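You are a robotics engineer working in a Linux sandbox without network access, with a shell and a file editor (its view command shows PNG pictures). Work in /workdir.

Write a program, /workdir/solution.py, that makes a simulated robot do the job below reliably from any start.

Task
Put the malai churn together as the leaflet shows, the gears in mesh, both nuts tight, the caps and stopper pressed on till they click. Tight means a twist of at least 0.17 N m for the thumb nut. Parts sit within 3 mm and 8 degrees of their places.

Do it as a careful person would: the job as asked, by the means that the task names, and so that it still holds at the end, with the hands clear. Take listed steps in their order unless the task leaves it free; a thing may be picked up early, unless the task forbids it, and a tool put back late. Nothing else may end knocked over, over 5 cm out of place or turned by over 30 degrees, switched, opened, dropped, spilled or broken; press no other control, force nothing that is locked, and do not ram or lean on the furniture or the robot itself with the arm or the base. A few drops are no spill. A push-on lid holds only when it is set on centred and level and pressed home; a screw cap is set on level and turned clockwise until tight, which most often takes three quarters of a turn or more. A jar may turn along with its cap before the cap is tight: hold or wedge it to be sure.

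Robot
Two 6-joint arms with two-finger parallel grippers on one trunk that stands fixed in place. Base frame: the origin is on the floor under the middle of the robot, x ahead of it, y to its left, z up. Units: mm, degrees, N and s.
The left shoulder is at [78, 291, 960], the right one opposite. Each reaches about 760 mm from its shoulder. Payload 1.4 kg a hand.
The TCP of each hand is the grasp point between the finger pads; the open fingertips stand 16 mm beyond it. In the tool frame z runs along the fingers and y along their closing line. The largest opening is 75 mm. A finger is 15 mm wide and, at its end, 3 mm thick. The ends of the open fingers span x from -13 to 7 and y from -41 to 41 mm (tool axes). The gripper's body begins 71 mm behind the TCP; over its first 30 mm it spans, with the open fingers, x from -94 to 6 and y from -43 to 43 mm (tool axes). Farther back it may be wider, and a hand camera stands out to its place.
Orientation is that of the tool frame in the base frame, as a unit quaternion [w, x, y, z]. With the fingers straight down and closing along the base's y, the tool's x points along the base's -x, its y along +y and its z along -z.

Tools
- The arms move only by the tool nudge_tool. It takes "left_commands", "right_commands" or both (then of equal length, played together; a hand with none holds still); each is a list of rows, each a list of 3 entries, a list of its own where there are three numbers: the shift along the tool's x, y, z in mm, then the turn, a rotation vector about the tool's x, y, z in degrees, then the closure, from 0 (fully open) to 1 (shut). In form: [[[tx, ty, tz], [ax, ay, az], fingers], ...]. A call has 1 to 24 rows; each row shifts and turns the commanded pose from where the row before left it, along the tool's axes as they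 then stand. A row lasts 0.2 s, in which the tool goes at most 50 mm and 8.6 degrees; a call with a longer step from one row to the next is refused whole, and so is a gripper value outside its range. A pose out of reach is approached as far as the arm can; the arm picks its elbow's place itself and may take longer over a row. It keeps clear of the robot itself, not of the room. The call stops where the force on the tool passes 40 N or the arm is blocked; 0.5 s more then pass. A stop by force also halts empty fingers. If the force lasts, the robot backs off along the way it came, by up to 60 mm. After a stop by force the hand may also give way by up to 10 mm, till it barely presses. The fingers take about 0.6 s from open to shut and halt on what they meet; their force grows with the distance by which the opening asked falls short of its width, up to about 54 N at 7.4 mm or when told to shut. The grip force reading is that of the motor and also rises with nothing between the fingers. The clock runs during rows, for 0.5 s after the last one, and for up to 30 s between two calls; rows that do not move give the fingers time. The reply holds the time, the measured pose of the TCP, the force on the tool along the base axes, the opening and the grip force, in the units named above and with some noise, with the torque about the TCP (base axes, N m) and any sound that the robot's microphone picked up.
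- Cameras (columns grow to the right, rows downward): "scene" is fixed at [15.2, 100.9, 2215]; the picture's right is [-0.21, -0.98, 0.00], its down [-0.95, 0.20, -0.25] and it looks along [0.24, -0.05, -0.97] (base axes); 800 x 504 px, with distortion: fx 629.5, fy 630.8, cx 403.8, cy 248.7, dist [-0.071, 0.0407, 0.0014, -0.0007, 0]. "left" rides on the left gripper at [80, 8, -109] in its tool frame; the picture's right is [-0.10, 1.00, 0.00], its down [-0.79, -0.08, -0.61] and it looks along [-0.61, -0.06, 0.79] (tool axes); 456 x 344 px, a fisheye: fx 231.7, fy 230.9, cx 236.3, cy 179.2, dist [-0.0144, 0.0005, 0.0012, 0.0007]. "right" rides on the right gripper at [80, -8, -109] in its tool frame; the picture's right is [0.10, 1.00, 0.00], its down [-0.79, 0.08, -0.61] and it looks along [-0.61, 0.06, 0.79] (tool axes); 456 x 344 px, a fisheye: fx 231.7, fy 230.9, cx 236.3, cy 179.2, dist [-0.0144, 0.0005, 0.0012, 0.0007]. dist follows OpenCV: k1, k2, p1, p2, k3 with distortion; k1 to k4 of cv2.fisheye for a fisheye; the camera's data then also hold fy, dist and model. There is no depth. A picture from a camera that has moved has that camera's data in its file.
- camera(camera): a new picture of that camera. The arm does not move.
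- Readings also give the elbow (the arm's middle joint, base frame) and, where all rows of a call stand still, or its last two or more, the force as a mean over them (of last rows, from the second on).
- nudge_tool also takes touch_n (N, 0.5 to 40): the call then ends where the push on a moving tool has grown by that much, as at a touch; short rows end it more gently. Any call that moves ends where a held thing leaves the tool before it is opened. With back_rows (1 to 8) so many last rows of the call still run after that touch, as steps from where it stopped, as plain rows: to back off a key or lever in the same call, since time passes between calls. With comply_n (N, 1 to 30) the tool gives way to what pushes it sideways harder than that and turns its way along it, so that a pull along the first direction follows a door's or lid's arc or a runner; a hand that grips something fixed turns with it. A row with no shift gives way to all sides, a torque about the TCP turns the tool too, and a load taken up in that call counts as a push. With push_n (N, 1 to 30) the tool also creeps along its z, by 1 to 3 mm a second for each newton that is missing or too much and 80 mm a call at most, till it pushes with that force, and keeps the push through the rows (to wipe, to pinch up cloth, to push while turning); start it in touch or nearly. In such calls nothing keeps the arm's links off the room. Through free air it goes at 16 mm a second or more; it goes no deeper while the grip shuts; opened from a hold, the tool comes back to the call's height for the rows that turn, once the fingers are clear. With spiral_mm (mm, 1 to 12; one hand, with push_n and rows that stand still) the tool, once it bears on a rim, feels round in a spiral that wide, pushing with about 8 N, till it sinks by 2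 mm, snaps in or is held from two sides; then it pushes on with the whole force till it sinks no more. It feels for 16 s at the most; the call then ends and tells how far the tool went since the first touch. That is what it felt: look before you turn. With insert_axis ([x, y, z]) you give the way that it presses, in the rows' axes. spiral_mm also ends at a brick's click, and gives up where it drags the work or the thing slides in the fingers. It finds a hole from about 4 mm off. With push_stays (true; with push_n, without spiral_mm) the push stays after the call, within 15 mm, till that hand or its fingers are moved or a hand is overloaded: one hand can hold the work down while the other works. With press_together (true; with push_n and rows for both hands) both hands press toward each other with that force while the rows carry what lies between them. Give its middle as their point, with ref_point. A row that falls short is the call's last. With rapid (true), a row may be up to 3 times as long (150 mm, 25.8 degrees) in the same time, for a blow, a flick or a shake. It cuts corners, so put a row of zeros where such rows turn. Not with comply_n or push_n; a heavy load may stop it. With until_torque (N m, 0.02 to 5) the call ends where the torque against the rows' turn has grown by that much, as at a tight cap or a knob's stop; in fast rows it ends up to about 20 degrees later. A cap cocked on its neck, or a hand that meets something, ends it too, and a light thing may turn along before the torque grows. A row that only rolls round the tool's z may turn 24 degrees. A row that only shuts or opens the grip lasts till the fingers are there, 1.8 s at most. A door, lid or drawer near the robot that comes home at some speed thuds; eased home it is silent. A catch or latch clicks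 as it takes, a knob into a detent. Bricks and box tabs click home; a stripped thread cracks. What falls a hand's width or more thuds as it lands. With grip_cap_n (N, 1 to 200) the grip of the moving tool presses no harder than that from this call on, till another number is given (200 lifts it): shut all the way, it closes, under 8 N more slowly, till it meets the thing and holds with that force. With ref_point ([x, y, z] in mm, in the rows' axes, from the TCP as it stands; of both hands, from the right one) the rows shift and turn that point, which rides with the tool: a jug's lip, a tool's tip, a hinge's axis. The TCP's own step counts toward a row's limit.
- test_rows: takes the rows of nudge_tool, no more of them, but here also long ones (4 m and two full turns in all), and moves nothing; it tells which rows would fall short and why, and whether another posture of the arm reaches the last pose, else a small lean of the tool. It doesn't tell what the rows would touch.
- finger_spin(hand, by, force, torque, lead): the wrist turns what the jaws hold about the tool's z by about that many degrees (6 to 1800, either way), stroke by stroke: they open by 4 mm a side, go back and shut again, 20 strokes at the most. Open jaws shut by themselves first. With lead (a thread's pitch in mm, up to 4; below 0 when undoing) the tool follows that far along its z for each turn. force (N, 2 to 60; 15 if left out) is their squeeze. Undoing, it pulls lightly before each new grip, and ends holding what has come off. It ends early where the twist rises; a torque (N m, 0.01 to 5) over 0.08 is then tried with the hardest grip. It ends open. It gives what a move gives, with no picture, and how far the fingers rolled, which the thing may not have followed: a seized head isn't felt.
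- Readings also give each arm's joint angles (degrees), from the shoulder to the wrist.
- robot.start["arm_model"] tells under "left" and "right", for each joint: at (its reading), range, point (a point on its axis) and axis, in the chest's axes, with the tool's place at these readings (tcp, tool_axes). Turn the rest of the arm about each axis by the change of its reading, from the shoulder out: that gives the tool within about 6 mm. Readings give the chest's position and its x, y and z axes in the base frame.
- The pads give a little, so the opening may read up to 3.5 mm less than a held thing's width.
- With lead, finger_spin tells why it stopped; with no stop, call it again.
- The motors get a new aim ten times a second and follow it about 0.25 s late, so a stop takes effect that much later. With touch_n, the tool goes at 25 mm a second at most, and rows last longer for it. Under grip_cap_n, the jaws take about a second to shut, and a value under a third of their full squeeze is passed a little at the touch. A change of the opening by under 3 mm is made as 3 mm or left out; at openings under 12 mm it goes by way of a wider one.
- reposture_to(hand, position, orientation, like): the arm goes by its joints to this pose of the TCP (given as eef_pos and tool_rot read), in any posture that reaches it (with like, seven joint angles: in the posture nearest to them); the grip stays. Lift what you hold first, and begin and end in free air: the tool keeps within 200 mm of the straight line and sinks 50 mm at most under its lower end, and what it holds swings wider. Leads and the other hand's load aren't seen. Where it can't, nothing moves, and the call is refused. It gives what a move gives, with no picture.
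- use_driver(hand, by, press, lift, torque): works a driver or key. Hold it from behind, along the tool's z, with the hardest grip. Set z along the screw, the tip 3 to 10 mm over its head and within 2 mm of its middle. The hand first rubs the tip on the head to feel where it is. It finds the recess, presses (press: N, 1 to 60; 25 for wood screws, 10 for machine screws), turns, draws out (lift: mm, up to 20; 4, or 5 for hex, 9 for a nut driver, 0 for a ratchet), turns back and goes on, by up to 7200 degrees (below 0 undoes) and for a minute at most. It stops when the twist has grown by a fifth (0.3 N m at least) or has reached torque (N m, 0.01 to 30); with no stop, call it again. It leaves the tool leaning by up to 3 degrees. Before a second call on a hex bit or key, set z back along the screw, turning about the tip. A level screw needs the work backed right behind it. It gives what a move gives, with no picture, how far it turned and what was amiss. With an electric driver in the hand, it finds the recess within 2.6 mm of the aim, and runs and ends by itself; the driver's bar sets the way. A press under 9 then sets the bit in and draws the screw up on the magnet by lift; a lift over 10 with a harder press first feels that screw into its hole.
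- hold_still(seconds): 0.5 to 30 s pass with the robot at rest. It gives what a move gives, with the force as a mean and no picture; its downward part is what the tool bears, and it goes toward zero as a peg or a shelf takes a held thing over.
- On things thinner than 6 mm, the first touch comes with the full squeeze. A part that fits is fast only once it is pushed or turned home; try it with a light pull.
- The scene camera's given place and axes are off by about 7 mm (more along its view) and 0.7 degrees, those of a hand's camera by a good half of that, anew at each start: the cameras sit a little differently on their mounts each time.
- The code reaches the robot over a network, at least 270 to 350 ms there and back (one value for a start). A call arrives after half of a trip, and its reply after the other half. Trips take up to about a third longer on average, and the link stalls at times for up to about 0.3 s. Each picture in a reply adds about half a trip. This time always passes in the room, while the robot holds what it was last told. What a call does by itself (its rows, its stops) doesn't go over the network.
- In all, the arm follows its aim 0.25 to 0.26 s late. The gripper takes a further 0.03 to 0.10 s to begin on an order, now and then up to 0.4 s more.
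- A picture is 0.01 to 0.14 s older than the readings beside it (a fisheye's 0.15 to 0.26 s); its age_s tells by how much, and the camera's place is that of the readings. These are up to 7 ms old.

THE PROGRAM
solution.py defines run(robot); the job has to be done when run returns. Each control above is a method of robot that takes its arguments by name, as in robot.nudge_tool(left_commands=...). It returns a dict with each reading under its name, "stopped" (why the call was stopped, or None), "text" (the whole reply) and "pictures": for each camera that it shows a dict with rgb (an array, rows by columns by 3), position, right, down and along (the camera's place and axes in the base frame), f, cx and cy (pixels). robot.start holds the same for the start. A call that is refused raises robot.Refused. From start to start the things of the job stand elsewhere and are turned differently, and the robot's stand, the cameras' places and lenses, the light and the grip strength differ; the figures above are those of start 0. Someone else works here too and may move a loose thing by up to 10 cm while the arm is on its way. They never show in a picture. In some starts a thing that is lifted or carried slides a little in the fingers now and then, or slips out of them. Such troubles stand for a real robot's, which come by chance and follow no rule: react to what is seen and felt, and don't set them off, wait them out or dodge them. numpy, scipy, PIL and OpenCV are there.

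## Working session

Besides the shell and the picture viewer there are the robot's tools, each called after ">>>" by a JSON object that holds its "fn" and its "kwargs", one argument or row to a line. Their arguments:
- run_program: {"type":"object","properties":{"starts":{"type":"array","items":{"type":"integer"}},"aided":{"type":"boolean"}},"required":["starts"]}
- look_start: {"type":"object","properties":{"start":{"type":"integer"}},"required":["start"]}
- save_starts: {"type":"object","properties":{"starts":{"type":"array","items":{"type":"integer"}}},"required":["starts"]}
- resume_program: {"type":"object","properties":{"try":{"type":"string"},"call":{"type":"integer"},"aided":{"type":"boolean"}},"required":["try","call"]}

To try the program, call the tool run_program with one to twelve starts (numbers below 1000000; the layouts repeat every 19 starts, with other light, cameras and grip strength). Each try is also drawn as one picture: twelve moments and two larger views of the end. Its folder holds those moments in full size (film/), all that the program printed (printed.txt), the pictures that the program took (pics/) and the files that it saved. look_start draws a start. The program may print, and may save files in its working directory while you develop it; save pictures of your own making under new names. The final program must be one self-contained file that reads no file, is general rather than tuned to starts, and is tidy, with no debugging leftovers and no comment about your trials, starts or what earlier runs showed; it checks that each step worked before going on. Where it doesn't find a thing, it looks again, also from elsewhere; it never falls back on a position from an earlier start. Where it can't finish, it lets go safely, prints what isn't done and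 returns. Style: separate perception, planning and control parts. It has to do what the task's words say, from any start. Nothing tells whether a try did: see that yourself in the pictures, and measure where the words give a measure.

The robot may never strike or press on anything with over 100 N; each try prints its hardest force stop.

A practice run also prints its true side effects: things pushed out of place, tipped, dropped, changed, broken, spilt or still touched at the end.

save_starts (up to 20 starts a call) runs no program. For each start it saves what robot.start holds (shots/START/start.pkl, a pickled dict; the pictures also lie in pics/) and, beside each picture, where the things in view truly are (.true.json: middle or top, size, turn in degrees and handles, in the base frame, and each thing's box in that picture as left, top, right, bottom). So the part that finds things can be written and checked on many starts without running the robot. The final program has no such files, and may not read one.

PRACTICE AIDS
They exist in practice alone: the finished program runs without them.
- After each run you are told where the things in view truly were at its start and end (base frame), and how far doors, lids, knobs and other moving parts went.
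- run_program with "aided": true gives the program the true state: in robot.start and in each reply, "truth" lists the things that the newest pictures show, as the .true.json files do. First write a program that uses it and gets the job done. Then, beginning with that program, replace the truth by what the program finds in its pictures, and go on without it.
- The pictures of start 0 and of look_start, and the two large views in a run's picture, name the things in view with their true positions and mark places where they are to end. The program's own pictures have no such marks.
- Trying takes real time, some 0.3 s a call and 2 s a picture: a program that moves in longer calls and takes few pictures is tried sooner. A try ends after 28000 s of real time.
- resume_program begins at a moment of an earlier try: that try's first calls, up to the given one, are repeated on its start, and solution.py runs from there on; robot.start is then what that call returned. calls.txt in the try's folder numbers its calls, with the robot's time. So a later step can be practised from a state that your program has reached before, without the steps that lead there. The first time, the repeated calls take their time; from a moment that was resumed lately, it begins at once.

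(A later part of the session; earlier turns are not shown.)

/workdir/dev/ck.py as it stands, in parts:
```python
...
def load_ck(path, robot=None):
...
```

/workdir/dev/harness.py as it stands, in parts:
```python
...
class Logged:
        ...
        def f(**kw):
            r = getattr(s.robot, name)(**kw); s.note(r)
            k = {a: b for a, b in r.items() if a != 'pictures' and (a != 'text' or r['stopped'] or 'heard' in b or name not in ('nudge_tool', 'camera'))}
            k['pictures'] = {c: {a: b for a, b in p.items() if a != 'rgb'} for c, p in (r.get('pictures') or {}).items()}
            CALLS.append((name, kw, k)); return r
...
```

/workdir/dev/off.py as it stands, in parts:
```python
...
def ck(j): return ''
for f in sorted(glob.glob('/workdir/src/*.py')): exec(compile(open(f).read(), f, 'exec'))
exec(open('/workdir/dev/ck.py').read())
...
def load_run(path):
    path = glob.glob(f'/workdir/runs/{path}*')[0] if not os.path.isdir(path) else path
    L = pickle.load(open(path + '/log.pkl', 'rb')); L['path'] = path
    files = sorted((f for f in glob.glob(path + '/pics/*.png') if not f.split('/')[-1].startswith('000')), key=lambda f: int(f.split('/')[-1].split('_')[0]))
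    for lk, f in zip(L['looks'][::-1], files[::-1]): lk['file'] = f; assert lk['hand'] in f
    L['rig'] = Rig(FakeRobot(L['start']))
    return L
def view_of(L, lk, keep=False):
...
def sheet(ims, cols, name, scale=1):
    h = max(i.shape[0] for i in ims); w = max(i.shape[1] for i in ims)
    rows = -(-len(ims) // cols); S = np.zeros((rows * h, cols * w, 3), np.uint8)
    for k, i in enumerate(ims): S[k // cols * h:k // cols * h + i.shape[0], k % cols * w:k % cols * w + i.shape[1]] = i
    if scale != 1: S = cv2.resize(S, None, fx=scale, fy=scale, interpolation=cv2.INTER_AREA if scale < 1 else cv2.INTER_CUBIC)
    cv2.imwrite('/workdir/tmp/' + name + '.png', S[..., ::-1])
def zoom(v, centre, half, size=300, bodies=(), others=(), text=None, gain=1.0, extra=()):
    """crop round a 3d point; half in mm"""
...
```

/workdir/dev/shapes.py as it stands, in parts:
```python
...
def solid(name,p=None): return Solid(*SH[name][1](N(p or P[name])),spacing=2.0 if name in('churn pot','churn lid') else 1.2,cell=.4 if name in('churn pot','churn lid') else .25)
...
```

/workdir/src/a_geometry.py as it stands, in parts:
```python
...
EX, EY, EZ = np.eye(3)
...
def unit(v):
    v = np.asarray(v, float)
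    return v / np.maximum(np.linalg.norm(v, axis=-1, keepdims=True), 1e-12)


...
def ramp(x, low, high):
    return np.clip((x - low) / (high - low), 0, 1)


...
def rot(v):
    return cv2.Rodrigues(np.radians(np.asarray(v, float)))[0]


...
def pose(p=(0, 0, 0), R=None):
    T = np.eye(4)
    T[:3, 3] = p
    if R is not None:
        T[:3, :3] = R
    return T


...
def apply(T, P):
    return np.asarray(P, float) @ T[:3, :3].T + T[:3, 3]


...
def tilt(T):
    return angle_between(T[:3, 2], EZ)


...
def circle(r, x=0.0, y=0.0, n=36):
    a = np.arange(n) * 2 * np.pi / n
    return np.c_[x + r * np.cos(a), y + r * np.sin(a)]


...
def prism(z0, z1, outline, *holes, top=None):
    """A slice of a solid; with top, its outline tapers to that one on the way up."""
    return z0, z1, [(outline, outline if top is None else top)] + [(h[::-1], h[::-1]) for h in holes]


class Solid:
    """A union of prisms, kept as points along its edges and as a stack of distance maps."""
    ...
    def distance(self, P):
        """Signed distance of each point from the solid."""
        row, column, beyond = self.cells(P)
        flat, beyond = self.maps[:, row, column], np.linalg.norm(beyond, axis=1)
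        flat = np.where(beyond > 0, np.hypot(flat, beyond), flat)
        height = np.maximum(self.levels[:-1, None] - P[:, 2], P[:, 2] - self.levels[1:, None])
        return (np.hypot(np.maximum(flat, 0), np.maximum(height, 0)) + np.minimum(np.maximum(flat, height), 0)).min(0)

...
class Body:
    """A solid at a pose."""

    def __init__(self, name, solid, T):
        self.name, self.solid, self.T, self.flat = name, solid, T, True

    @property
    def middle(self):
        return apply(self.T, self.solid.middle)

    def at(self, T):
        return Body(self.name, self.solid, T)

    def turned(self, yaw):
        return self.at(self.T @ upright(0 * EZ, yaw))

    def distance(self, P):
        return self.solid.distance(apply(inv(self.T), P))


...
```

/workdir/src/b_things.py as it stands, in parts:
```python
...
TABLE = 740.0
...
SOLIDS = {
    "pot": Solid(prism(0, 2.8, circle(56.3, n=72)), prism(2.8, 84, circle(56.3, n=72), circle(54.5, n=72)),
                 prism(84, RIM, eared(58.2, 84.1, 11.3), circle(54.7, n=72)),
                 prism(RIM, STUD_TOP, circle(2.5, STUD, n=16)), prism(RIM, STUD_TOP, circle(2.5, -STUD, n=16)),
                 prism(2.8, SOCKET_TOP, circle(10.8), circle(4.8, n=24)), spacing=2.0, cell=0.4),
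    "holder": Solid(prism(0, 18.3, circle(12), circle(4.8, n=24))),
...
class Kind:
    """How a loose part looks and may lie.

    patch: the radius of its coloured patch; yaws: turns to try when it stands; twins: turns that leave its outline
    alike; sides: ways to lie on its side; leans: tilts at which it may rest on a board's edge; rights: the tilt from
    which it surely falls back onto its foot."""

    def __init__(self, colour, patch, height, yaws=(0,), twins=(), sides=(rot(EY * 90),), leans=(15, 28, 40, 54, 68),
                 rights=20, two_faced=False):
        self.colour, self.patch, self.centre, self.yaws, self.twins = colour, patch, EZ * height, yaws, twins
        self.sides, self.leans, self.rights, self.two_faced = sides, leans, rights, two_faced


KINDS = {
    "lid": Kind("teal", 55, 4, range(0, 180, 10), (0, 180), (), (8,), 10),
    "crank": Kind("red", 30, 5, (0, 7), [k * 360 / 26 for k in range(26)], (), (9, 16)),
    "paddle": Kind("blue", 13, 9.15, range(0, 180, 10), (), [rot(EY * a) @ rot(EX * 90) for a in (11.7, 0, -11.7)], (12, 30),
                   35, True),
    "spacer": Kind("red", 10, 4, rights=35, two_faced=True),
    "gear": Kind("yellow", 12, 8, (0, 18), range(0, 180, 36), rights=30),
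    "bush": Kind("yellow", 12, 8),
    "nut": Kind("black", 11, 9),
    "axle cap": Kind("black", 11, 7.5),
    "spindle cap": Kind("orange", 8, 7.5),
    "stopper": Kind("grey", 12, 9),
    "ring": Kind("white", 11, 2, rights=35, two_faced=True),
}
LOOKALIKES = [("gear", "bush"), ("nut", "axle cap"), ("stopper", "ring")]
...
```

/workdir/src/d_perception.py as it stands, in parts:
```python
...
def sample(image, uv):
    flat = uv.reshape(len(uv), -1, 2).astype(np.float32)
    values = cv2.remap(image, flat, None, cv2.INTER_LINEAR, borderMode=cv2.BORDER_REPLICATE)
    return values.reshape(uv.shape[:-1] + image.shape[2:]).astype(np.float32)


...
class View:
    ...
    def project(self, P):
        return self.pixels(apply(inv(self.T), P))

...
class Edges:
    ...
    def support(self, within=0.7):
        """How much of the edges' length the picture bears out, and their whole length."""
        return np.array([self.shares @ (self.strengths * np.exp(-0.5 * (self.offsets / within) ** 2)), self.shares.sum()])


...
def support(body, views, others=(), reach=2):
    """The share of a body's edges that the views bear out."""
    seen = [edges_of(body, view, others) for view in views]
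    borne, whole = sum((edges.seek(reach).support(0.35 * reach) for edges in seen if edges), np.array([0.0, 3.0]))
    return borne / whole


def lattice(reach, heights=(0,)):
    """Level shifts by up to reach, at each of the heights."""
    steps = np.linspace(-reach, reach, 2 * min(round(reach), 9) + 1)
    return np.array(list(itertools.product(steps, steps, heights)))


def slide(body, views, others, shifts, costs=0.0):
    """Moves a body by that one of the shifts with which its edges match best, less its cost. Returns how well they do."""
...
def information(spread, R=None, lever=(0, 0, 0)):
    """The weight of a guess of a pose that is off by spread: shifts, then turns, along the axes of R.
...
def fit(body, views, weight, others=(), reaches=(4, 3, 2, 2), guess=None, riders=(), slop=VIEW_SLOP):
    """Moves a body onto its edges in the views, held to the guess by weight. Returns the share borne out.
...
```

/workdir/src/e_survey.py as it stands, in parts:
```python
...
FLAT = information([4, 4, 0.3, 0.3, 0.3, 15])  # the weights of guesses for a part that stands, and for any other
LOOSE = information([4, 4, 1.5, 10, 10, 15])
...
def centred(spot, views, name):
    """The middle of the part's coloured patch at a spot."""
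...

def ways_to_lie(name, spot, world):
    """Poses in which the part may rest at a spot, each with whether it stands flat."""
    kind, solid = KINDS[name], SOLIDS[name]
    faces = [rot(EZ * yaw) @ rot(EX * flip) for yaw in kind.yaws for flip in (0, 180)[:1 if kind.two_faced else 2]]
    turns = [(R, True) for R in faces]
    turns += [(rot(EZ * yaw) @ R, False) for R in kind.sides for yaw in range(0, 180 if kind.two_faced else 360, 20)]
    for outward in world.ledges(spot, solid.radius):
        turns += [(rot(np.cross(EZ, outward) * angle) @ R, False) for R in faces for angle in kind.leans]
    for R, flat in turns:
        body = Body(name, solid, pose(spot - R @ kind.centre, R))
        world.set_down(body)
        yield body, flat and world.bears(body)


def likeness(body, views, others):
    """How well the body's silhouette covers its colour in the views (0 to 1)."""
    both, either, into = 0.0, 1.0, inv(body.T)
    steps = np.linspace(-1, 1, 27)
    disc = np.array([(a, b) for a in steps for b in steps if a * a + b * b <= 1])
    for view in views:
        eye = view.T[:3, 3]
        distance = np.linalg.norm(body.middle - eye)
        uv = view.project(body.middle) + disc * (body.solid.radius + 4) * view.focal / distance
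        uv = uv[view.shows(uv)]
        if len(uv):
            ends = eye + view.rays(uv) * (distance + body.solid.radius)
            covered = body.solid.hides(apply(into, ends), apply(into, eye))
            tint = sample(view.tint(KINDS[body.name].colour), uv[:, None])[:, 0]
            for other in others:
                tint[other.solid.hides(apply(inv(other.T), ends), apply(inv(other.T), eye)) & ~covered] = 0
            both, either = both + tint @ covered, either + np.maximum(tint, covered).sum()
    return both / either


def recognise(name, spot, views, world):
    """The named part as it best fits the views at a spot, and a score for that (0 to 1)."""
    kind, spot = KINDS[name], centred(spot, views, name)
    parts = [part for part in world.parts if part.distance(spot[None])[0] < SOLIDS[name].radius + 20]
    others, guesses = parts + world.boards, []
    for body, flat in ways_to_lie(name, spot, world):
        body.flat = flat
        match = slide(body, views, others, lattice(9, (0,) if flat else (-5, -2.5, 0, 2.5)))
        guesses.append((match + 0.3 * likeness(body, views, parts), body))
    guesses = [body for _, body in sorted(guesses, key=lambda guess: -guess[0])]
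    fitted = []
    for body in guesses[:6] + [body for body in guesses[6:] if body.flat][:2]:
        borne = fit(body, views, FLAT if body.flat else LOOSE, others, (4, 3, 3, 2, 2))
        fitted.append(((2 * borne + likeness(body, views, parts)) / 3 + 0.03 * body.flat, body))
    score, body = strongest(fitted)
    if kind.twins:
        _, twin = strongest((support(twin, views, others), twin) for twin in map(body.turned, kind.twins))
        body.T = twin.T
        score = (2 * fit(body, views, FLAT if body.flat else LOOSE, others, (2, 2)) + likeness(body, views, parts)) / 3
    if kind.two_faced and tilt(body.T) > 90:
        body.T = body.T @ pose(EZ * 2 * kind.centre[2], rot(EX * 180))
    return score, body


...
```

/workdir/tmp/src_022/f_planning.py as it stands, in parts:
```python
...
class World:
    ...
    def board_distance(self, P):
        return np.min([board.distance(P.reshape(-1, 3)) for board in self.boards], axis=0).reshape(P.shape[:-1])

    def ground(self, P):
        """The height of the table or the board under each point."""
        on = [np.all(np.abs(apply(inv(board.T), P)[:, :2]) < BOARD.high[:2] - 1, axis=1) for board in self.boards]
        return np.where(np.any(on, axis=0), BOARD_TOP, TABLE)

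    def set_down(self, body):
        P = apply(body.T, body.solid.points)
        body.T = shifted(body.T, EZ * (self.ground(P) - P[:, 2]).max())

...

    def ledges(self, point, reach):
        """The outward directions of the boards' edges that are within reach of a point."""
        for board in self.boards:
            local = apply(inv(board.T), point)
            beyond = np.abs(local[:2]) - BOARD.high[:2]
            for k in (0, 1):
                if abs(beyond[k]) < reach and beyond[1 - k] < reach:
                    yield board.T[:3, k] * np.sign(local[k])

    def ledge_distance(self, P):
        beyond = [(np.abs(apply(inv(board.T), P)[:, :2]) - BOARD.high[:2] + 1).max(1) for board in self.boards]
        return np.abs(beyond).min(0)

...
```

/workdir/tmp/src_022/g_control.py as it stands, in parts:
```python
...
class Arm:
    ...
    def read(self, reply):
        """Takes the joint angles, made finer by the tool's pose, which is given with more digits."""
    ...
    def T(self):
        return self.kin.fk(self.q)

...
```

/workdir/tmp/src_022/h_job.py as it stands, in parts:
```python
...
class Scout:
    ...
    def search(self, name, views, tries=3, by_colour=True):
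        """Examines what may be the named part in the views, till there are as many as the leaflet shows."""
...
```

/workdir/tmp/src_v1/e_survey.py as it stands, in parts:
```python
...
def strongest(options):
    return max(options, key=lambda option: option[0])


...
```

View /workdir/tmp/u2.png

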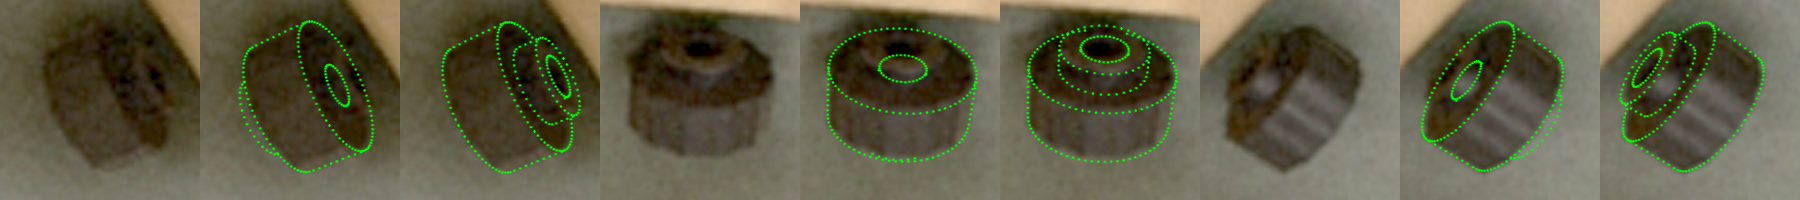

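```bash
cd /workdir; cp -r src tmp/src_023pre; python3 - <<'E'
import re
def sub(path, old, new, n=1):
    s=open(path).read(); assert s.count(old)>=1, old[:60]; assert n!=1 or s.count(old)==1, ('many',old[:60]); open(path,'w').write(s.replace(old,new))
B='src/b_things.py'
sub(B,'''    patch: the radius of its coloured patch; yaws: turns to try when it stands; twins: turns that leave its outline
    alike; sides: ways to lie on its side; leans: tilts at which it may rest on a board's edge; rights: the tilt from
    which it surely falls back onto its foot."""

    def __init__(self, colour, patch, height, yaws=(0,), twins=(), sides=(rot(EY * 90),), leans=(15, 28, 40, 54, 68),
                 rights=20, two_faced=False):
        self.colour, self.patch, self.centre, self.yaws, self.twins = colour, patch, EZ * height, yaws, twins
        self.sides, self.leans, self.rights, self.two_faced = sides, leans, rights, two_faced
''','''    patch: the radius of its coloured patch; height: that of its middle; yaws: turns to try when it stands;
    twins: turns that leave its outline alike; sides: tilts at which it lies on level ground; leans: tilts at which it
    may rest on a board's edge; rights: the tilt from which it surely falls back onto its foot; holes: the height and
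    radius of each mouth that looks dark."""

    def __init__(self, colour, patch, height, yaws=(0,), twins=(), sides=(90,), leans=(15, 28, 40, 54, 68), rights=20,
                 holes=(), two_faced=False, bladed=False):
        self.colour, self.patch, self.centre, self.yaws, self.twins = colour, patch, EZ * height, yaws, twins
        self.sides = [rot(EY * a) @ rot(EX * 90 * bladed) for a in sides]
        self.leans, self.rights, self.holes, self.two_faced, self.bladed = leans, rights, holes, two_faced, bladed
''')
sub(B,'''    "paddle": Kind("blue", 13, 9.15, range(0, 180, 10), (), [rot(EY * a) @ rot(EX * 90) for a in (11.7, 0, -11.7)], (12, 30),
                   35, True),
    "spacer": Kind("red", 10, 4, rights=35, two_faced=True),
    "gear": Kind("yellow", 12, 8, (0, 18), range(0, 180, 36), rights=30),
    "bush": Kind("yellow", 12, 8),
    "nut": Kind("black", 11, 9),
    "axle cap": Kind("black", 11, 7.5),
    "spindle cap": Kind("orange", 8, 7.5),
    "stopper": Kind("grey", 12, 9),
''','''    "paddle": Kind("blue", 13, 9.15, range(0, 180, 10), (), (11.7, 0, -11.7), (12, 30), 35, two_faced=True, bladed=True),
    "spacer": Kind("red", 10, 4, rights=35, two_faced=True),
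    "gear": Kind("yellow", 12, 8, (0, 18), range(0, 180, 36), (90, 122), rights=30),
    "bush": Kind("yellow", 12, 9, sides=(90, 58.5)),
    "nut": Kind("black", 11, 9.7, sides=(90, 40.4), holes=[(0, 4), (15.1, 4)]),
    "axle cap": Kind("black", 11, 7.5, holes=[(0, 5.2)]),
    "spindle cap": Kind("orange", 8, 7.5, holes=[(0, 5.2)]),
    "stopper": Kind("grey", 12, 10, sides=(90, 63.4)),
''')
S='src/e_survey.py'
s=open(S).read(); a=s.index('def recognise('); b=s.index('# =====',a)
s=s[:a]+'''def hollowness(body, views):
    """How much darker the body's holes look than their rims (-1 to 1)."""
    total = 0.0
    for view, (z, r) in itertools.product(views, KINDS[body.name].holes):
        facing = unit(view.T[:3, 3] - apply(body.T, EZ * z)) @ body.T[:3, 2] * (1 if z else -1)
        rings = np.array([np.c_[circle(radius, n=12), np.full(12, z)] for radius in (r / 2, r + 1.7)])
        hole, rim = np.log(sample(view.light, view.project(apply(body.T, rings))).mean((1, 2)) + 50)
        total += ramp(facing, 0.2, 0.6) * np.clip(rim - hole, -1, 1)
    return total / len(views)


def overturned(body):
    twin = body.at(body.T @ pose(2 * KINDS[body.name].centre, rot(EX * 180)))
    twin.flat = body.flat
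    return twin


def recognise(name, spot, views, world):
    """The named part as it best fits the views at a spot, and a score for that (0 to 1)."""
    kind, spot = KINDS[name], centred(spot, views, name)
    parts = [part for part in world.parts if part.distance(spot[None])[0] < SOLIDS[name].radius + 20]
    others, guesses = parts + world.boards, []

    def fitted(body, reaches=(4, 3, 3, 2, 2)):
        borne = fit(body, views, FLAT if body.flat else LOOSE, others, reaches)
        return (2 * borne + likeness(body, views, parts)) / 3 + 0.03 * body.flat + 0.12 * hollowness(body, views), body

    for body, flat in ways_to_lie(name, spot, world):
        body.flat = flat
        match = slide(body, views, others, lattice(9, (0,) if flat else (-5, -2.5, 0, 2.5)))
        guesses.append((match + 0.3 * likeness(body, views, parts) + 0.1 * hollowness(body, views), body))
    guesses = [body for _, body in sorted(guesses, key=lambda guess: -guess[0])]
    score, body = strongest(map(fitted, guesses[:6] + [body for body in guesses[6:] if body.flat][:2]))
    if not body.flat and not kind.two_faced:
        score, body = strongest([(score, body), fitted(overturned(body))])
    if kind.twins:
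        _, twin = strongest((support(twin, views, others), twin) for twin in map(body.turned, kind.twins))
        body.T = twin.T
        score, _ = fitted(body, (2, 2))
    return score, overturned(body) if kind.two_faced and tilt(body.T) > 90 else body


'''+s[b:]
open(S,'w').write(s)
E
cat > dev/u4.py <<'E'
# re-run all examines of logged runs with the present recogniser
exec(open('/workdir/dev/off.py').read())
import re
def log(*a): pass
only=os.environ.get('ONLY','').split(',') if os.environ.get('ONLY') else None
for r in sys.argv[1:]:
    L=load_run(r); f=sorted(glob.glob(L['path']+'/ck_*.pkl'),key=lambda f:int(f.split('_')[-1][:-4]))[0]
    job=load_ck(f); W=job.world; W.parts=W.parts[:3]
    for a,b in zip(L['rig'].arms,job.rig.arms): a.white=b.white; a.kin.errors=b.kin.errors
    for line in open(L['path']+'/log.txt'):
        m=re.match(r"\[(\d+) \d+s\] examine (.*?) \[(.*?)\] (\S+) \('(.*?)', 'tilt (\d+)'.*TRUE \[(.*?)\] yaw \S+ tilt (\d+).*\) \[(.*)\]",line)
        if not m or only and m[2] not in only: continue
        c=int(m[1]); n=len(m[9].split(',')); V=[view_of(L,l,True) for l in [l for l in L['looks'] if l['call']<=c][-n:]]
        spot=np.array([*map(float,m[3].split()),755]); t=np.array(eval(m[7])); t0=time.time()
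        names=next((p for p in LOOKALIKES if m[2] in p),[m[2]]); res=sorted((recognise(k,spot,V,W) for k in names),key=lambda x:-x[0]); s,b=res[0]
        print(r,c,'%-11s'%m[2],'was',m[4],m[5][:5],m[6],'now %.2f'%s,b.name[:5],'tilt %.0f true %s'%(tilt(b.T),m[8]),'err',(b.middle-t).round(1),'hol %.2f'%hollowness(b,V),['%.2f'%x[0] for x in res[1:]],'%.1fs'%(time.time()-t0),flush=True)
E
ONLY="nut,axle cap,spindle cap,stopper,bush,gear" python3 dev/u4.py 022_start1 022_start5 > tmp/a.txt & ONLY="nut,axle cap,spindle cap,stopper,bush,gear" python3 dev/u4.py 022_start0 022_start2 > tmp/b.txt; wait; cat tmp/a.txt tmp/b.txt
```

```text
022_start1 97 gear        was 0.60 gear 0 now 0.62 gear tilt 0 true 0 err [-0.3 -0.7  0.3] hol 0.00 ['0.38'] 1.5s
022_start1 103 bush        was 0.59 bush 0 now 0.60 bush tilt 0 true 0 err [ 0.5  0.1 -0.2] hol 0.00 ['0.35'] 1.4s
022_start1 109 nut         was 0.54 nut 0 now 0.65 nut tilt 0 true 0 err [-0.4 -0.4  0.7] hol 1.00 ['0.36'] 1.0s
022_start1 115 nut         was 0.51 nut 0 now 0.63 nut tilt 0 true 0 err [ 0.8 -0.5  0.8] hol 1.00 ['0.34'] 1.0s
022_start1 121 axle cap    was 0.39 axle  0 now 0.51 axle  tilt 180 true 180 err [-0.1 -0.6  0.6] hol 1.00 ['0.41'] 1.0s
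022_start1 128 spindle cap was 0.59 spind 0 now 0.59 spind tilt 0 true 0 err [ 0.5 -0.3  0.7] hol 0.00 [] 0.4s
022_start1 134 stopper     was 0.52 stopp 0 now 0.51 stopp tilt 0 true 0 err [ 0.3 -0.1 -0.3] hol 0.00 ['0.18'] 0.9s
022_start5 94 gear        was 0.66 gear 39 now 0.67 gear tilt 39 true 39 err [ 0.  -1.   0.5] hol 0.00 ['0.41'] 1.9s
022_start5 100 bush        was 0.51 bush 96 now 0.52 bush tilt 96 true 90 err [ 1.3  0.8 -5.1] hol 0.00 ['0.45'] 2.0s
022_start5 106 nut         was 0.59 nut 0 now 0.70 nut tilt 0 true 0 err [-0.6 -0.1  0.8] hol 1.00 ['0.34'] 1.0s
022_start5 112 nut         was 0.39 nut 88 now 0.41 nut tilt 91 true 90 err [0.2 0.  0.2] hol 0.44 ['0.37'] 1.2s
022_start5 118 axle cap    was 0.63 axle  0 now 0.62 axle  tilt 0 true 0 err [-0.2 -0.3  0.6] hol 0.00 ['0.39'] 1.1s
022_start5 126 spindle cap was 0.65 spind 0 now 0.65 spind tilt 0 true 0 err [ 0.  -0.7  0.7] hol 0.00 [] 0.4s
022_start5 133 stopper     was 0.57 stopp 0 now 0.57 stopp tilt 0 true 0 err [ 0.1 -0.1 -0.3] hol 0.00 ['0.19'] 0.9s
022_start5 499 bush        was 0.48 bush 89 now 0.48 bush tilt 89 true 90 err [ 1.4 -0.5 -1.2] hol 0.00 ['0.34'] 1.5s
022_start5 542 bush        was 0.53 bush 89 now 0.53 bush tilt 89 true 90 err [0.3 0.4 0. ] hol 0.00 ['0.32'] 1.6s
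022_start5 577 bush        was 0.47 bush 91 now 0.46 bush tilt 90 true 90 err [ 1.   0.7 -0.4] hol 0.00 ['0.28'] 1.5s
022_start5 608 bush        was 0.35 bush 180 now 0.54 bush tilt 58 true 58 err [ 0.7 -0.1 -0.3] hol 0.00 ['0.33'] 1.5s
022_start5 620 bush        was 0.32 bush 0 now 0.51 bush tilt 57 true 58 err [ 0.6 -0.2 -0.2] hol 0.00 ['0.33'] 1.5s
022_start5 626 bush        was 0.20 bush 0 now 0.19 bush tilt 63 true 58 err [-15.2 -73.3  -2. ] hol 0.00 ['0.15'] 1.5s
022_start5 667 bush        was 0.35 bush 180 now 0.50 bush tilt 58 true 58 err [ 0.6 -0.2 -0.4] hol 0.00 ['0.33'] 1.5s
022_start5 673 bush        was 0.22 bush 180 now 0.20 bush tilt 0 true 58 err [-88.7  83.9 -13. ] hol 0.00 ['0.18'] 1.5s
022_start5 680 bush        was 0.10 bush 0 now 0.10 bush tilt 180 true 58 err [ 52.7 842.6 -13.1] hol 0.00 ['0.10'] 1.5s
022_start5 686 bush        was 0.09 bush 180 now 0.10 bush tilt 180 true 58 err [-35.7 848.1 -13.1] hol 0.00 ['0.09'] 1.5s
022_start5 693 bush        was 0.23 bush 117 now 0.24 bush tilt 117 true 58 err [ 172.4 -184.2   -2.2] hol 0.00 ['0.20'] 2.0s
022_start5 699 bush        was 0.35 bush 180 now 0.48 bush tilt 57 true 58 err [ 0.2 -0.  -0.1] hol 0.00 ['0.34'] 1.6s
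022_start5 706 bush        was 0.15 bush 180 now 0.16 bush tilt 65 true 58 err [247.3 328.9 -11.3] hol 0.00 ['0.14'] 1.6s
022_start5 712 bush        was 0.19 bush 91 now 0.26 bush tilt 114 true 58 err [255.5 297.1  -9.7] hol 0.00 ['0.18'] 1.6s
022_start5 727 bush        was 0.17 bush 60 now 0.16 bush tilt 60 true 58 err [-88.4 370.   -5.6] hol 0.00 ['0.12'] 2.5s
022_start5 735 bush        was 0.16 bush 94 now 0.16 bush tilt 93 true 58 err [-86.2 369.6   2. ] hol 0.00 ['0.13'] 2.3s
022_start5 751 bush        was 0.17 bush 91 now 0.23 bush tilt 63 true 58 err [-95.8 561.8  -4.8] hol 0.00 ['0.17'] 1.9s
022_start5 758 bush        was 0.10 bush 92 now 0.10 gear tilt 0 true 58 err [ 50.3 840.5 -11. ] hol 0.00 ['0.10'] 1.6s
022_start5 771 bush        was 0.34 bush 180 now 0.49 bush tilt 57 true 58 err [0.1 0.1 0.1] hol 0.00 ['0.34'] 1.5s
022_start5 777 bush        was 0.20 gear 88 now 0.19 gear tilt 87 true 35 err [111.6 126.3  12.8] hol 0.00 ['0.18'] 1.5s
022_start5 791 bush        was 0.38 bush 91 now 0.56 bush tilt 58 true 58 err [ 0.6 -0.2 -0.1] hol 0.00 ['0.35'] 1.5s
022_start5 820 bush        was 0.52 bush 90 now 0.52 bush tilt 90 true 90 err [-0.3 -0.4  0.4] hol 0.00 ['0.31'] 1.4s
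022_start5 863 bush        was 0.58 bush 0 now 0.58 bush tilt 0 true 0 err [ 0.5 -0.1 -0.2] hol 0.00 ['0.32'] 1.4s
022_start0 96 gear        was 0.54 gear 39 now 0.52 gear tilt 38 true 39 err [-0.7 -0.1  0.5] hol 0.00 ['0.40'] 2.0s
022_start0 102 bush        was 0.56 bush 0 now 0.55 bush tilt 0 true 0 err [ 0.5  0.4 -0.3] hol 0.00 ['0.37'] 1.5s
022_start0 108 nut         was 0.59 nut 0 now 0.71 nut tilt 0 true 0 err [-0.4 -0.3  0.7] hol 1.00 ['0.36'] 1.0s
022_start0 114 nut         was 0.44 nut 1 now 0.56 nut tilt 1 true 0 err [-0.3  0.2  0.9] hol 1.00 ['0.31'] 1.4s
022_start0 120 axle cap    was 0.60 axle  0 now 0.59 axle  tilt 0 true 0 err [-0.1  0.1  0.7] hol 0.00 ['0.38'] 1.1s
022_start0 126 spindle cap was 0.75 spind 0 now 0.75 spind tilt 0 true 0 err [-0.2 -0.2  0.6] hol 0.00 [] 0.4s
022_start0 132 stopper     was 0.65 stopp 0 now 0.65 stopp tilt 0 true 0 err [ 0.1  0.5 -0.2] hol 0.00 ['0.25'] 0.9s
022_start2 95 gear        was 0.62 gear 27 now 0.66 gear tilt 27 true 27 err [-1.  -0.3  0.8] hol 0.00 ['0.43'] 2.1s
022_start2 101 bush        was 0.61 bush 0 now 0.62 bush tilt 0 true 0 err [ 0.2 -0.3 -0.1] hol 0.00 ['0.33'] 1.6s
022_start2 107 nut         was 0.56 nut 0 now 0.68 nut tilt 0 true 0 err [-0.4 -0.6  0.8] hol 1.00 ['0.34'] 1.2s
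022_start2 113 nut         was 0.47 nut 0 now 0.60 nut tilt 0 true 0 err [ 0.2 -0.2  1. ] hol 1.00 ['0.29'] 1.5s
022_start2 121 axle cap    was 0.48 axle  0 now 0.49 axle  tilt 180 true 0 err [-2.8 -0.9  0.4] hol 0.63 ['0.40'] 1.2s
022_start2 127 spindle cap was 0.78 spind 180 now 0.90 spind tilt 180 true 180 err [ 0.  -0.1  0.5] hol 1.00 [] 0.4s
022_start2 133 stopper     was 0.62 stopp 0 now 0.61 stopp tilt 0 true 0 err [-0.6 -0.5 -0.2] hol 0.00 ['0.16'] 1.0s
022_start2 1047 stopper     was 0.60 stopp 0 now 0.60 stopp tilt 0 true 0 err [-0.5  0.3 -0.3] hol 0.00 ['0.14'] 1.0s
022_start2 1083 stopper     was 0.60 stopp 0 now 0.60 stopp tilt 0 true 0 err [-0.3 -0.  -0.2] hol 0.00 ['0.15'] 1.0s
022_start2 1114 stopper     was 0.62 stopp 0 now 0.62 stopp tilt 0 true 0 err [-0.2 -0.3 -0.3] hol 0.00 ['0.17'] 1.0s
022_start2 1131 stopper     was 0.61 stopp 0 now 0.61 stopp tilt 0 true 0 err [-0.5 -0.5 -0.4] hol 0.00 ['0.18'] 1.0s
022_start2 1146 stopper     was 0.63 stopp 0 now 0.63 stopp tilt 0 true 0 err [-0.4 -0.2 -0.4] hol 0.00 ['0.17'] 1.0s
022_start2 1176 stopper     was 0.64 stopp 0 now 0.64 stopp tilt 0 true 0 err [-0.6 -0.4 -0.4] hol 0.00 ['0.18'] 1.0s
022_start2 1195 stopper     was 0.61 stopp 0 now 0.61 stopp tilt 0 true 0 err [-0.4  0.3 -0.3] hol 0.00 ['0.17'] 1.0s
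022_start2 1225 stopper     was 0.61 stopp 0 now 0.61 stopp tilt 0 true 0 err [-0.3 -0.6 -0.3] hol 0.00 ['0.20'] 1.0s
```

```bash
cd /workdir; python3 - <<'E'
def sub(path, old, new, n=1):
    s=open(path).read(); assert s.count(old)>=1, old[:60]; assert n!=1 or s.count(old)==1, ('many',old[:60]); open(path,'w').write(s.replace(old,new))
sub('src/e_survey.py','''        hole, rim = np.log(sample(view.light, view.project(apply(body.T, rings))).mean((1, 2)) + 50)
        total += ramp(facing, 0.2, 0.6) * np.clip(rim - hole, -1, 1)''','''        hole, rim = np.log(sample(view.light, view.project(apply(body.T, rings))).mean(2) + 50)
        total += ramp(facing, 0.2, 0.6) * np.clip(np.quantile(rim, 0.3) - np.median(hole), -1, 1)''')
E
cat > dev/u5.py <<'E'
# refit dimensions of caps
exec(open('/workdir/dev/off.py').read())
import re
def log(*a): pass
cases={}
for r in ('022_start0','022_start1','022_start2','022_start5','018_start7'):
    L=load_run(r); f=sorted(glob.glob(L['path']+'/ck_*.pkl'),key=lambda f:int(f.split('_')[-1][:-4]))[0]
    try: job=load_ck(f)
    except Exception as e: print(r,e); continue
    W=job.world; W.parts=W.parts[:3]
    for a,b in zip(L['rig'].arms,job.rig.arms): a.white=b.white; a.kin.errors=b.kin.errors
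    for line in open(L['path']+'/log.txt'):
        m=re.match(r"\[(\d+) \d+s\] examine (.*?) \[(.*?)\] (\S+) \('(.*?)', 'tilt (\d+)'.*TRUE \[(.*?)\] yaw \S+ tilt (\d+).*\) \[(.*)\]",line)
        if not m or m[2] not in ('axle cap','spindle cap','nut') or int(m[1])>140 or m[8] not in('0','180'): continue
        c=int(m[1]); V=[view_of(L,l,True) for l in [l for l in L['looks'] if l['call']<=c][-3:]]; t=np.array(eval(m[7]))
        cases.setdefault(m[2],[]).append((V,t,int(m[8]),W.boards))
def score(name,S):
    out=[]
    for V,t,flip,B in cases[name]:
        h=S.high[2]-1; g=750 if t[2]>752 else 740
        b=Body(name,S,pose([t[0],t[1],g+h*(flip>0)],rot(EX*flip))); out.append(fit(b,V,information([3,3,.3,.3,.3,.1]),B,(3,3,2,2)))
    return out
def capS(r,tip,h1,h2,hole): return Solid(prism(0,h1,circle(r),circle(hole)),prism(h1,h2,circle(r),top=circle(tip)))
def nutS(r,rb,h1,h2,hole): return Solid(prism(0,h1,circle(rb),circle(hole)),prism(h1,h2,circle(r),circle(hole)))
for name,mk,x in (('axle cap',capS,[9.1,6.3,11.6,15.1,5.2]),('spindle cap',capS,[7.95,5.2,11.6,15.1,5.2]),('nut',nutS,[12.55,7.5,4.3,15.1,4])):
    x=np.array(x); best=np.mean(score(name,mk(*x))); print(name,np.round(score(name,mk(*x)),2))
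    for step in (.4,.2,.2):
        for k in range(5):
            for d in (-step,step):
                y=x.copy(); y[k]+=d; s=np.mean(score(name,mk(*y)))
                if s>best+.002: best,x=s,y; break
    print('  ->',x,np.round(score(name,mk(*x)),2),flush=True)
E
python3 dev/u5.py
cat > dev/u6.py <<'E'
exec(open('/workdir/dev/off.py').read())
r,c,name=sys.argv[1],int(sys.argv[2]),sys.argv[3]; spot=np.array([float(sys.argv[4]),float(sys.argv[5]),755])
L=load_run(r); f=sorted(glob.glob(L['path']+'/ck_*.pkl'),key=lambda f:int(f.split('_')[-1][:-4]))[0]
job=load_ck(f); W=job.world; W.parts=W.parts[:3]
for a,b in zip(L['rig'].arms,job.rig.arms): a.white=b.white; a.kin.errors=b.kin.errors
V=[view_of(L,l,True) for l in [l for l in L['looks'] if l['call']<=c][-3:]]
s,b=recognise(name,spot,V,W); print(s,b.middle,tilt(b.T),b.flat,W.ledge_distance(b.middle[None]),W.ground(b.middle[None]))
sheet([zoom(v,b.middle,b.solid.radius+8,260,bs,gain=1.3) for v in V for bs in ([],[b])],6,'u2')
E
grep -m1 "examine bush" runs/022_start5/log.txt
```

```text
axle cap [0.48 0.19 0.28 0.54]
  -> [ 9.1  5.9 11.6 15.1  4.8] [0.46 0.2  0.3  0.56]
spindle cap [0.66 0.4  0.74 0.49]
  -> [ 7.75  5.2  12.   15.3   5.2 ] [0.69 0.43 0.73 0.51]
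nut [0.44 0.29 0.38 0.28 0.37 0.32 0.44]
  -> [12.75  7.5   4.5  15.1   4.  ] [0.43 0.31 0.36 0.32 0.36 0.33 0.43]
[100 18s] examine bush [ 255.16 -197.15] 0.51 ('bush', 'tilt 96', False, 'TRUE [257.0, -195.0, 751.0] yaw -84 tilt 90 err [ 0.8  0.9 -1.9]') [153, 181, 180]
```

```bash
cd /workdir; python3 dev/u6.py 022_start5 100 bush 255.16 -197.15; ONLY="nut,axle cap" python3 dev/u4.py 022_start1 022_start2 022_start5
```

```text
0.5213281374383884 [ 258.32 -194.18  745.89] 96.073130303322 False [12.2] [740.]
022_start1 109 nut         was 0.54 nut 0 now 0.65 nut tilt 0 true 0 err [-0.4 -0.4  0.7] hol 1.00 ['0.34'] 1.0s
022_start1 115 nut         was 0.51 nut 0 now 0.63 nut tilt 0 true 0 err [ 0.8 -0.5  0.8] hol 1.00 ['0.33'] 1.0s
022_start1 121 axle cap    was 0.39 axle  0 now 0.51 axle  tilt 180 true 180 err [-0.1 -0.6  0.6] hol 1.00 ['0.36'] 1.0s
022_start2 107 nut         was 0.56 nut 0 now 0.68 nut tilt 0 true 0 err [-0.4 -0.6  0.8] hol 1.00 ['0.34'] 1.0s
022_start2 113 nut         was 0.47 nut 0 now 0.60 nut tilt 0 true 0 err [ 0.2 -0.2  1. ] hol 1.00 ['0.27'] 1.4s
022_start2 121 axle cap    was 0.48 axle  0 now 0.48 axle  tilt 0 true 0 err [-0.1 -0.1  0.7] hol 0.00 ['0.34'] 1.1s
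022_start5 106 nut         was 0.59 nut 0 now 0.70 nut tilt 0 true 0 err [-0.6 -0.1  0.8] hol 1.00 ['0.31'] 1.0s
022_start5 112 nut         was 0.39 nut 88 now 0.39 nut tilt 91 true 90 err [0.2 0.  0.2] hol 0.29 ['0.33'] 1.2s
022_start5 118 axle cap    was 0.63 axle  0 now 0.62 axle  tilt 0 true 0 err [-0.2 -0.3  0.6] hol 0.00 ['0.32'] 1.1s
```

View /workdir/tmp/u2.png

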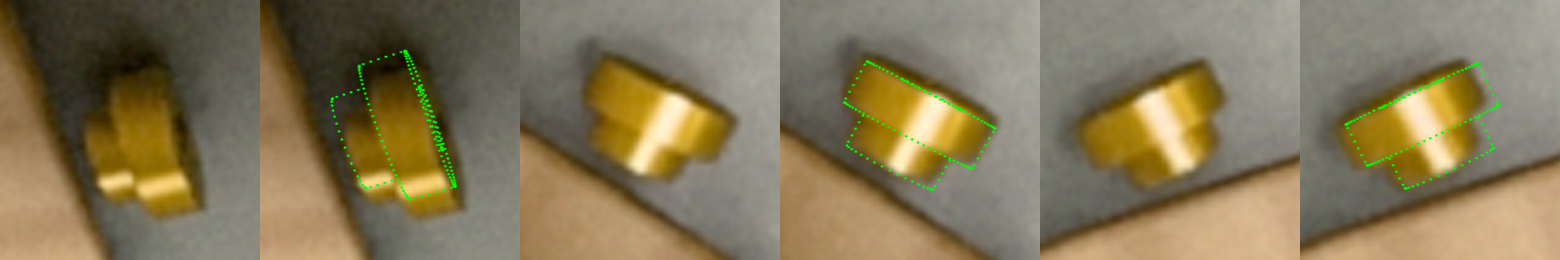

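```bash
cd /workdir; cat > dev/ed.py <<'E'
def sub(path, old, new, n=1):
    path='/workdir/src/'+path if '/' not in path else path
    s=open(path).read(); assert s.count(old)>=1, old[:60]; assert n!=1 or s.count(old)==1, ('many',old[:60]); open(path,'w').write(s.replace(old,new))
def between(path, first, until, new):
    path='/workdir/src/'+path
    s=open(path).read(); assert s.count(first)==1,(s.count(first),first); a=s.index(first); b=s.index(until,a+1) if until else len(s); open(path,'w').write(s[:a]+new+s[b:])
A,B,C,D,S,P,G,J='a_geometry.py b_things.py c_robot.py d_perception.py e_survey.py f_planning.py g_control.py h_job.py'.split()
E
python3 - <<'E'
exec(open('/workdir/dev/ed.py').read())
between(S,'def ways_to_lie(','def likeness(','''def ways_to_lie(name, spot, world):
    """The part in each pose in which it may rest at a spot, with the heights by which that pose may be off."""
    kind, solid = KINDS[name], SOLIDS[name]
    faces = [rot(EZ * yaw) @ rot(EX * flip) for yaw in kind.yaws for flip in (0, 180)[:1 if kind.two_faced else 2]]
    sides = [rot(EZ * yaw) @ R for R in kind.sides for yaw in range(0, 180 if kind.two_faced else 360, 20)]
    for level, R in itertools.product(set(world.ground(spot + lattice(1) * 7)), faces + sides):
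        T = pose([*(spot - R @ kind.centre)[:2], level - (solid.points @ R[2]).min()], R)
        yield Body(name, solid, T, abs(R[2, 2]) > 0.999), (0,)
    for outward, face, angle in itertools.product(world.ledges(spot, solid.radius), faces, kind.leans):
        R = rot(np.cross(EZ, outward) * angle) @ face
        P = apply(pose(spot - R @ kind.centre, R), solid.points)
        yield Body(name, solid, pose(spot - R @ kind.centre + EZ * (world.ground(P) - P[:, 2]).max(), R), False), (-5, -2.5, 0, 2.5)


''')
between(S,'def overturned(','def recognise(','''def overturned(body):
    return body.at(body.T @ pose(2 * KINDS[body.name].centre, rot(EX * 180)))


''')
sub(S,'''        return (2 * borne + likeness(body, views, parts)) / 3 + 0.03 * body.flat + 0.12 * hollowness(body, views), body

    for body, flat in ways_to_lie(name, spot, world):
        body.flat = flat
        match = slide(body, views, others, lattice(9, (0,) if flat else (-5, -2.5, 0, 2.5)))
        guesses.append((match + 0.3 * likeness(body, views, parts) + 0.1 * hollowness(body, views), body))
''','''        return 2 / 3 * borne + merit(body), body

    for body, heights in ways_to_lie(name, spot, world):
        guesses.append((slide(body, views, others, lattice(9, heights)) + merit(body), body))
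''')
sub(S,'''    def fitted(body, reaches=(4, 3, 3, 2, 2)):
''','''    def merit(body):
        afloat = ramp(abs(world.ground_gap(body)), 1.5, 7)
        return likeness(body, views, parts) / 3 + 0.12 * (hollowness(body, views) - afloat) + 0.03 * body.flat

    def fitted(body, reaches=(4, 3, 3, 2, 2)):
''')
sub(A,'''    """A solid at a pose."""

    def __init__(self, name, solid, T):
        self.name, self.solid, self.T, self.flat = name, solid, T, True
''','''    """A solid at a pose; it is flat if it stands on one of its ends."""

    def __init__(self, name, solid, T, flat=True):
        self.name, self.solid, self.T, self.flat = name, solid, T, flat
''')
sub(A,'return Body(self.name, self.solid, T)','return Body(self.name, self.solid, T, self.flat)')
between(P,'    def set_down(','    def ledges(','''    def ground_gap(self, body):
        """How far a body is above the table and the boards; negative if it is sunk into them."""
        P = apply(body.T, body.solid.points)
        return min(P[:, 2].min() - TABLE, self.board_distance(P).min())

''')
E
python3 dev/u4.py 022_start1 022_start5 > tmp/a.txt & python3 dev/u4.py 022_start0 022_start2 > tmp/b.txt; wait; cat tmp/a.txt tmp/b.txt | awk '{print}' | python3 -c "
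import sys,re
for l in sys.stdin:
    e=[abs(float(x)) for x in re.search(r'err \[(.*?)\]',l)[1].split()]; s=float(re.search(r'now (\S+)',l)[1]); t=re.search(r'tilt (\d+) true (\d+)',l)
    if s>0.3 and (max(e)>1.8 or abs(int(t[1])-int(t[2]))>4 or s<0.45): print(l,end='')
"; wc -l tmp/a.txt tmp/b.txt
```

```text
022_start5 112 nut         was 0.39 nut 88 now 0.39 nut tilt 91 true 90 err [0.2 0.  0.2] hol 0.29 ['0.33'] 0.9s
022_start0 309 paddle      was 0.46 paddl 90 now 0.44 paddl tilt 89 true 90 err [1.2 0.7 0.1] hol 0.00 [] 0.6s
022_start0 337 paddle      was 0.41 paddl 90 now 0.41 paddl tilt 90 true 90 err [0.3 0.5 0.6] hol 0.00 [] 0.6s
022_start0 364 paddle      was 0.48 paddl 85 now 0.48 paddl tilt 84 true 90 err [-0.3  1.5  0.5] hol 0.00 [] 0.6s
022_start0 450 paddle      was 0.39 paddl 82 now 0.42 paddl tilt 87 true 90 err [-1.5  0.3  1. ] hol 0.00 [] 0.6s
022_start0 502 paddle      was 0.42 paddl 90 now 0.41 paddl tilt 89 true 90 err [-0.7  2.3 -0.6] hol 0.00 [] 0.6s
   52 tmp/a.txt
   55 tmp/b.txt
  107 total
```

```bash
cd /workdir; grep -n -E "wring|WRUNG|SCREWED" runs/022_start2/log.txt | cut -c1-120 | head -60; grep -n -B12 -m1 "wring" runs/022_start2/log.txt | grep -E "turned|shut" | cut -c1-150
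```

```text
1280:[1466 87s]    wring 0.10 turned -0.0 felt 0.18 23.5 [-0.17  0.23  0.03]
1281:[1467 87s]    wring 0.10 turned 0.0 felt 0.22 23.5 [-0.84  0.23  0.02]
1282:[1468 87s]    wring 0.15 turned 0.1 felt 0.24 23.5 [-0.3   0.09  0.01]
1283:[1469 87s]    wring 0.15 turned 0.7 felt 0.22 23.5 [-0.26  0.13  0.04]
1284:[1470 87s]    wring 0.20 turned 1.0 felt 0.29 23.5 [-0.5   0.3  -0.03]
1285:[1471 87s]    wring 0.20 turned 1.9 felt 0.27 23.5 [-0.27  0.28 -0.  ]
1286:[1472 87s]    wring 0.25 turned 2.9 felt 0.23 23.5 [-0.17  0.2  -0.05]
1287:[1473 87s]    wring 0.25 turned 4.1 felt 0.27 23.1 [-0.51  0.66 -0.01]
1288:[1474 87s]    wring 0.30 turned 5.9 felt 0.19 23.1 [-0.51  1.32 -0.06]
1289:[1475 87s]    wring 0.30 turned 8.6 felt -0.02 22.4 [-0.77  1.01  0.06]
1290:[1476 87s]    wring 0.35 turned 12.7 felt 0.29 22.1 [-0.1   1.23  0.03]
1291:[1477 87s]    wring 0.35 turned 15.2 felt 0.36 22.1 [-0.23  1.4   0.06]
1292:[1478 87s]    wring 0.40 turned 17.9 felt 0.40 22.1 [-0.07  1.26  0.12]
1293:[1478 87s] WRUNG 0.38 over 0.10, turned 21, height 0.1
1297:[1482 87s] SCREWED True high 1.4 borne 0.35 TRUE [268.0, 35.0, 838.0] yaw 145 tilt 0 err [-1.4  0.2  0.2]
1400:[1570 90s]    wring 0.10 turned -0.0 felt 0.15 22.4 [-0.2  -0.02 -0.03]
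1401:[1571 90s]    wring 0.10 turned 0.4 felt 0.11 22.4 [-0.11  0.    0.02]
1402:[1572 90s]    wring 0.15 turned 1.3 felt 0.15 22.4 [-0.11 -0.54  0.28]
1403:[1573 90s]    wring 0.15 turned 1.9 felt 0.17 22.4 [-0.37 -0.25  0.31]
1404:[1574 90s]    wring 0.20 turned 2.8 felt 0.16 22.4 [-0.25 -1.17  0.13]
1405:[1575 90s]    wring 0.20 turned 4.3 felt 0.15 22.4 [-0.98 -1.23  0.15]
1406:[1576 90s]    wring 0.25 turned 5.5 felt 0.15 22.4 [-1.24 -1.94  0.01]
1407:[1577 90s]    wring 0.25 turned 7.8 felt 0.17 22.4 [-1.4  -2.56  0.07]
1408:[1578 90s]    wring 0.30 turned 9.7 felt 0.13 22.4 [-1.04 -3.86  0.32]
1409:[1579 90s]    wring 0.30 turned 12.8 felt 0.19 22.4 [-0.73 -4.15  0.49]
1410:[1580 90s]    wring 0.35 turned 15.3 felt 0.18 22.4 [-0.96 -3.82  0.99]
1411:[1581 90s]    wring 0.35 turned 18.3 felt 0.17 22.4 [-1.62 -3.2   1.04]
1412:[1582 90s]    wring 0.40 turned 21.5 felt 0.20 22.4 [-2.28 -3.33  0.78]
1413:[1583 90s]    wring 0.40 turned 25.7 felt 0.19 22.4 [-2.69 -3.62  0.72]
1414:[1583 90s] WRUNG 0.20 over 0.12, turned 29, height 5.7
1561:[1764 93s]    wring 0.10 turned -0.0 felt 0.17 22.4 [-0.1  -0.04  0.2 ]
1562:[1765 93s]    wring 0.10 turned 0.0 felt 0.20 22.4 [-0.24 -0.15  0.3 ]
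1563:[1766 93s]    wring 0.15 turned 0.2 felt 0.26 22.4 [-0.29 -0.29  0.43]
1564:[1767 93s]    wring 0.15 turned 0.7 felt 0.26 22.4 [-0.54 -0.62  0.44]
1565:[1768 93s]    wring 0.20 turned 1.3 felt 0.25 22.4 [-2.05 -2.08  0.67]
1566:[1769 93s]    wring 0.20 turned 2.6 felt 0.31 22.4 [-3.3  -3.11  0.61]
1567:[1770 93s]    wring 0.25 turned 3.9 felt 0.32 22.4 [-5.43 -4.89  0.87]
1568:[1771 93s]    wring 0.25 turned 5.7 felt 0.32 22.4 [-7.09 -5.99  0.79]
1569:[1772 93s]    wring 0.30 turned 7.3 felt 0.33 22.4 [-10.12  -8.35   1.07]
1570:[1773 93s]    wring 0.30 turned 9.9 felt 0.37 22.4 [-13.25 -10.34   1.47]
1571:[1774 93s]    wring 0.35 turned 12.3 felt 0.35 22.4 [-15.27 -11.74   1.83]
1572:[1775 93s]    wring 0.35 turned 15.4 felt 0.43 22.4 [-16.76 -12.37   2.02]
1573:[1775 93s] WRUNG 0.39 over 0.11, turned 18, height 0.1
1575:[1779 94s] SCREWED True high 5.3 borne 0.08 TRUE [368.0, -68.0, 838.0] yaw -7 tilt 0 err [15.6 15.4  0.9]
1268-[1449 87s]   turned j6 92 drift 0.2 twist 0.09 23.5
1273-[1457 87s]  shut [-0.62  0.54  3.75] 24.1 TRUE [269.0, 35.0, 838.0] yaw 154 tilt 0 err [-2.6  1.3  2.2]
1274-[1458 87s]   turned j6 -57 drift 4.7 twist 0.27 22.8
1279-[1465 87s]  shut [1.47 0.67 3.66] 23.5 TRUE [268.0, 35.0, 838.0] yaw 152 tilt 0 err [-1.8  1.   0.9]
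1280:[1466 87s]    wring 0.10 turned -0.0 felt 0.18 23.5 [-0.17  0.23  0.03]
```

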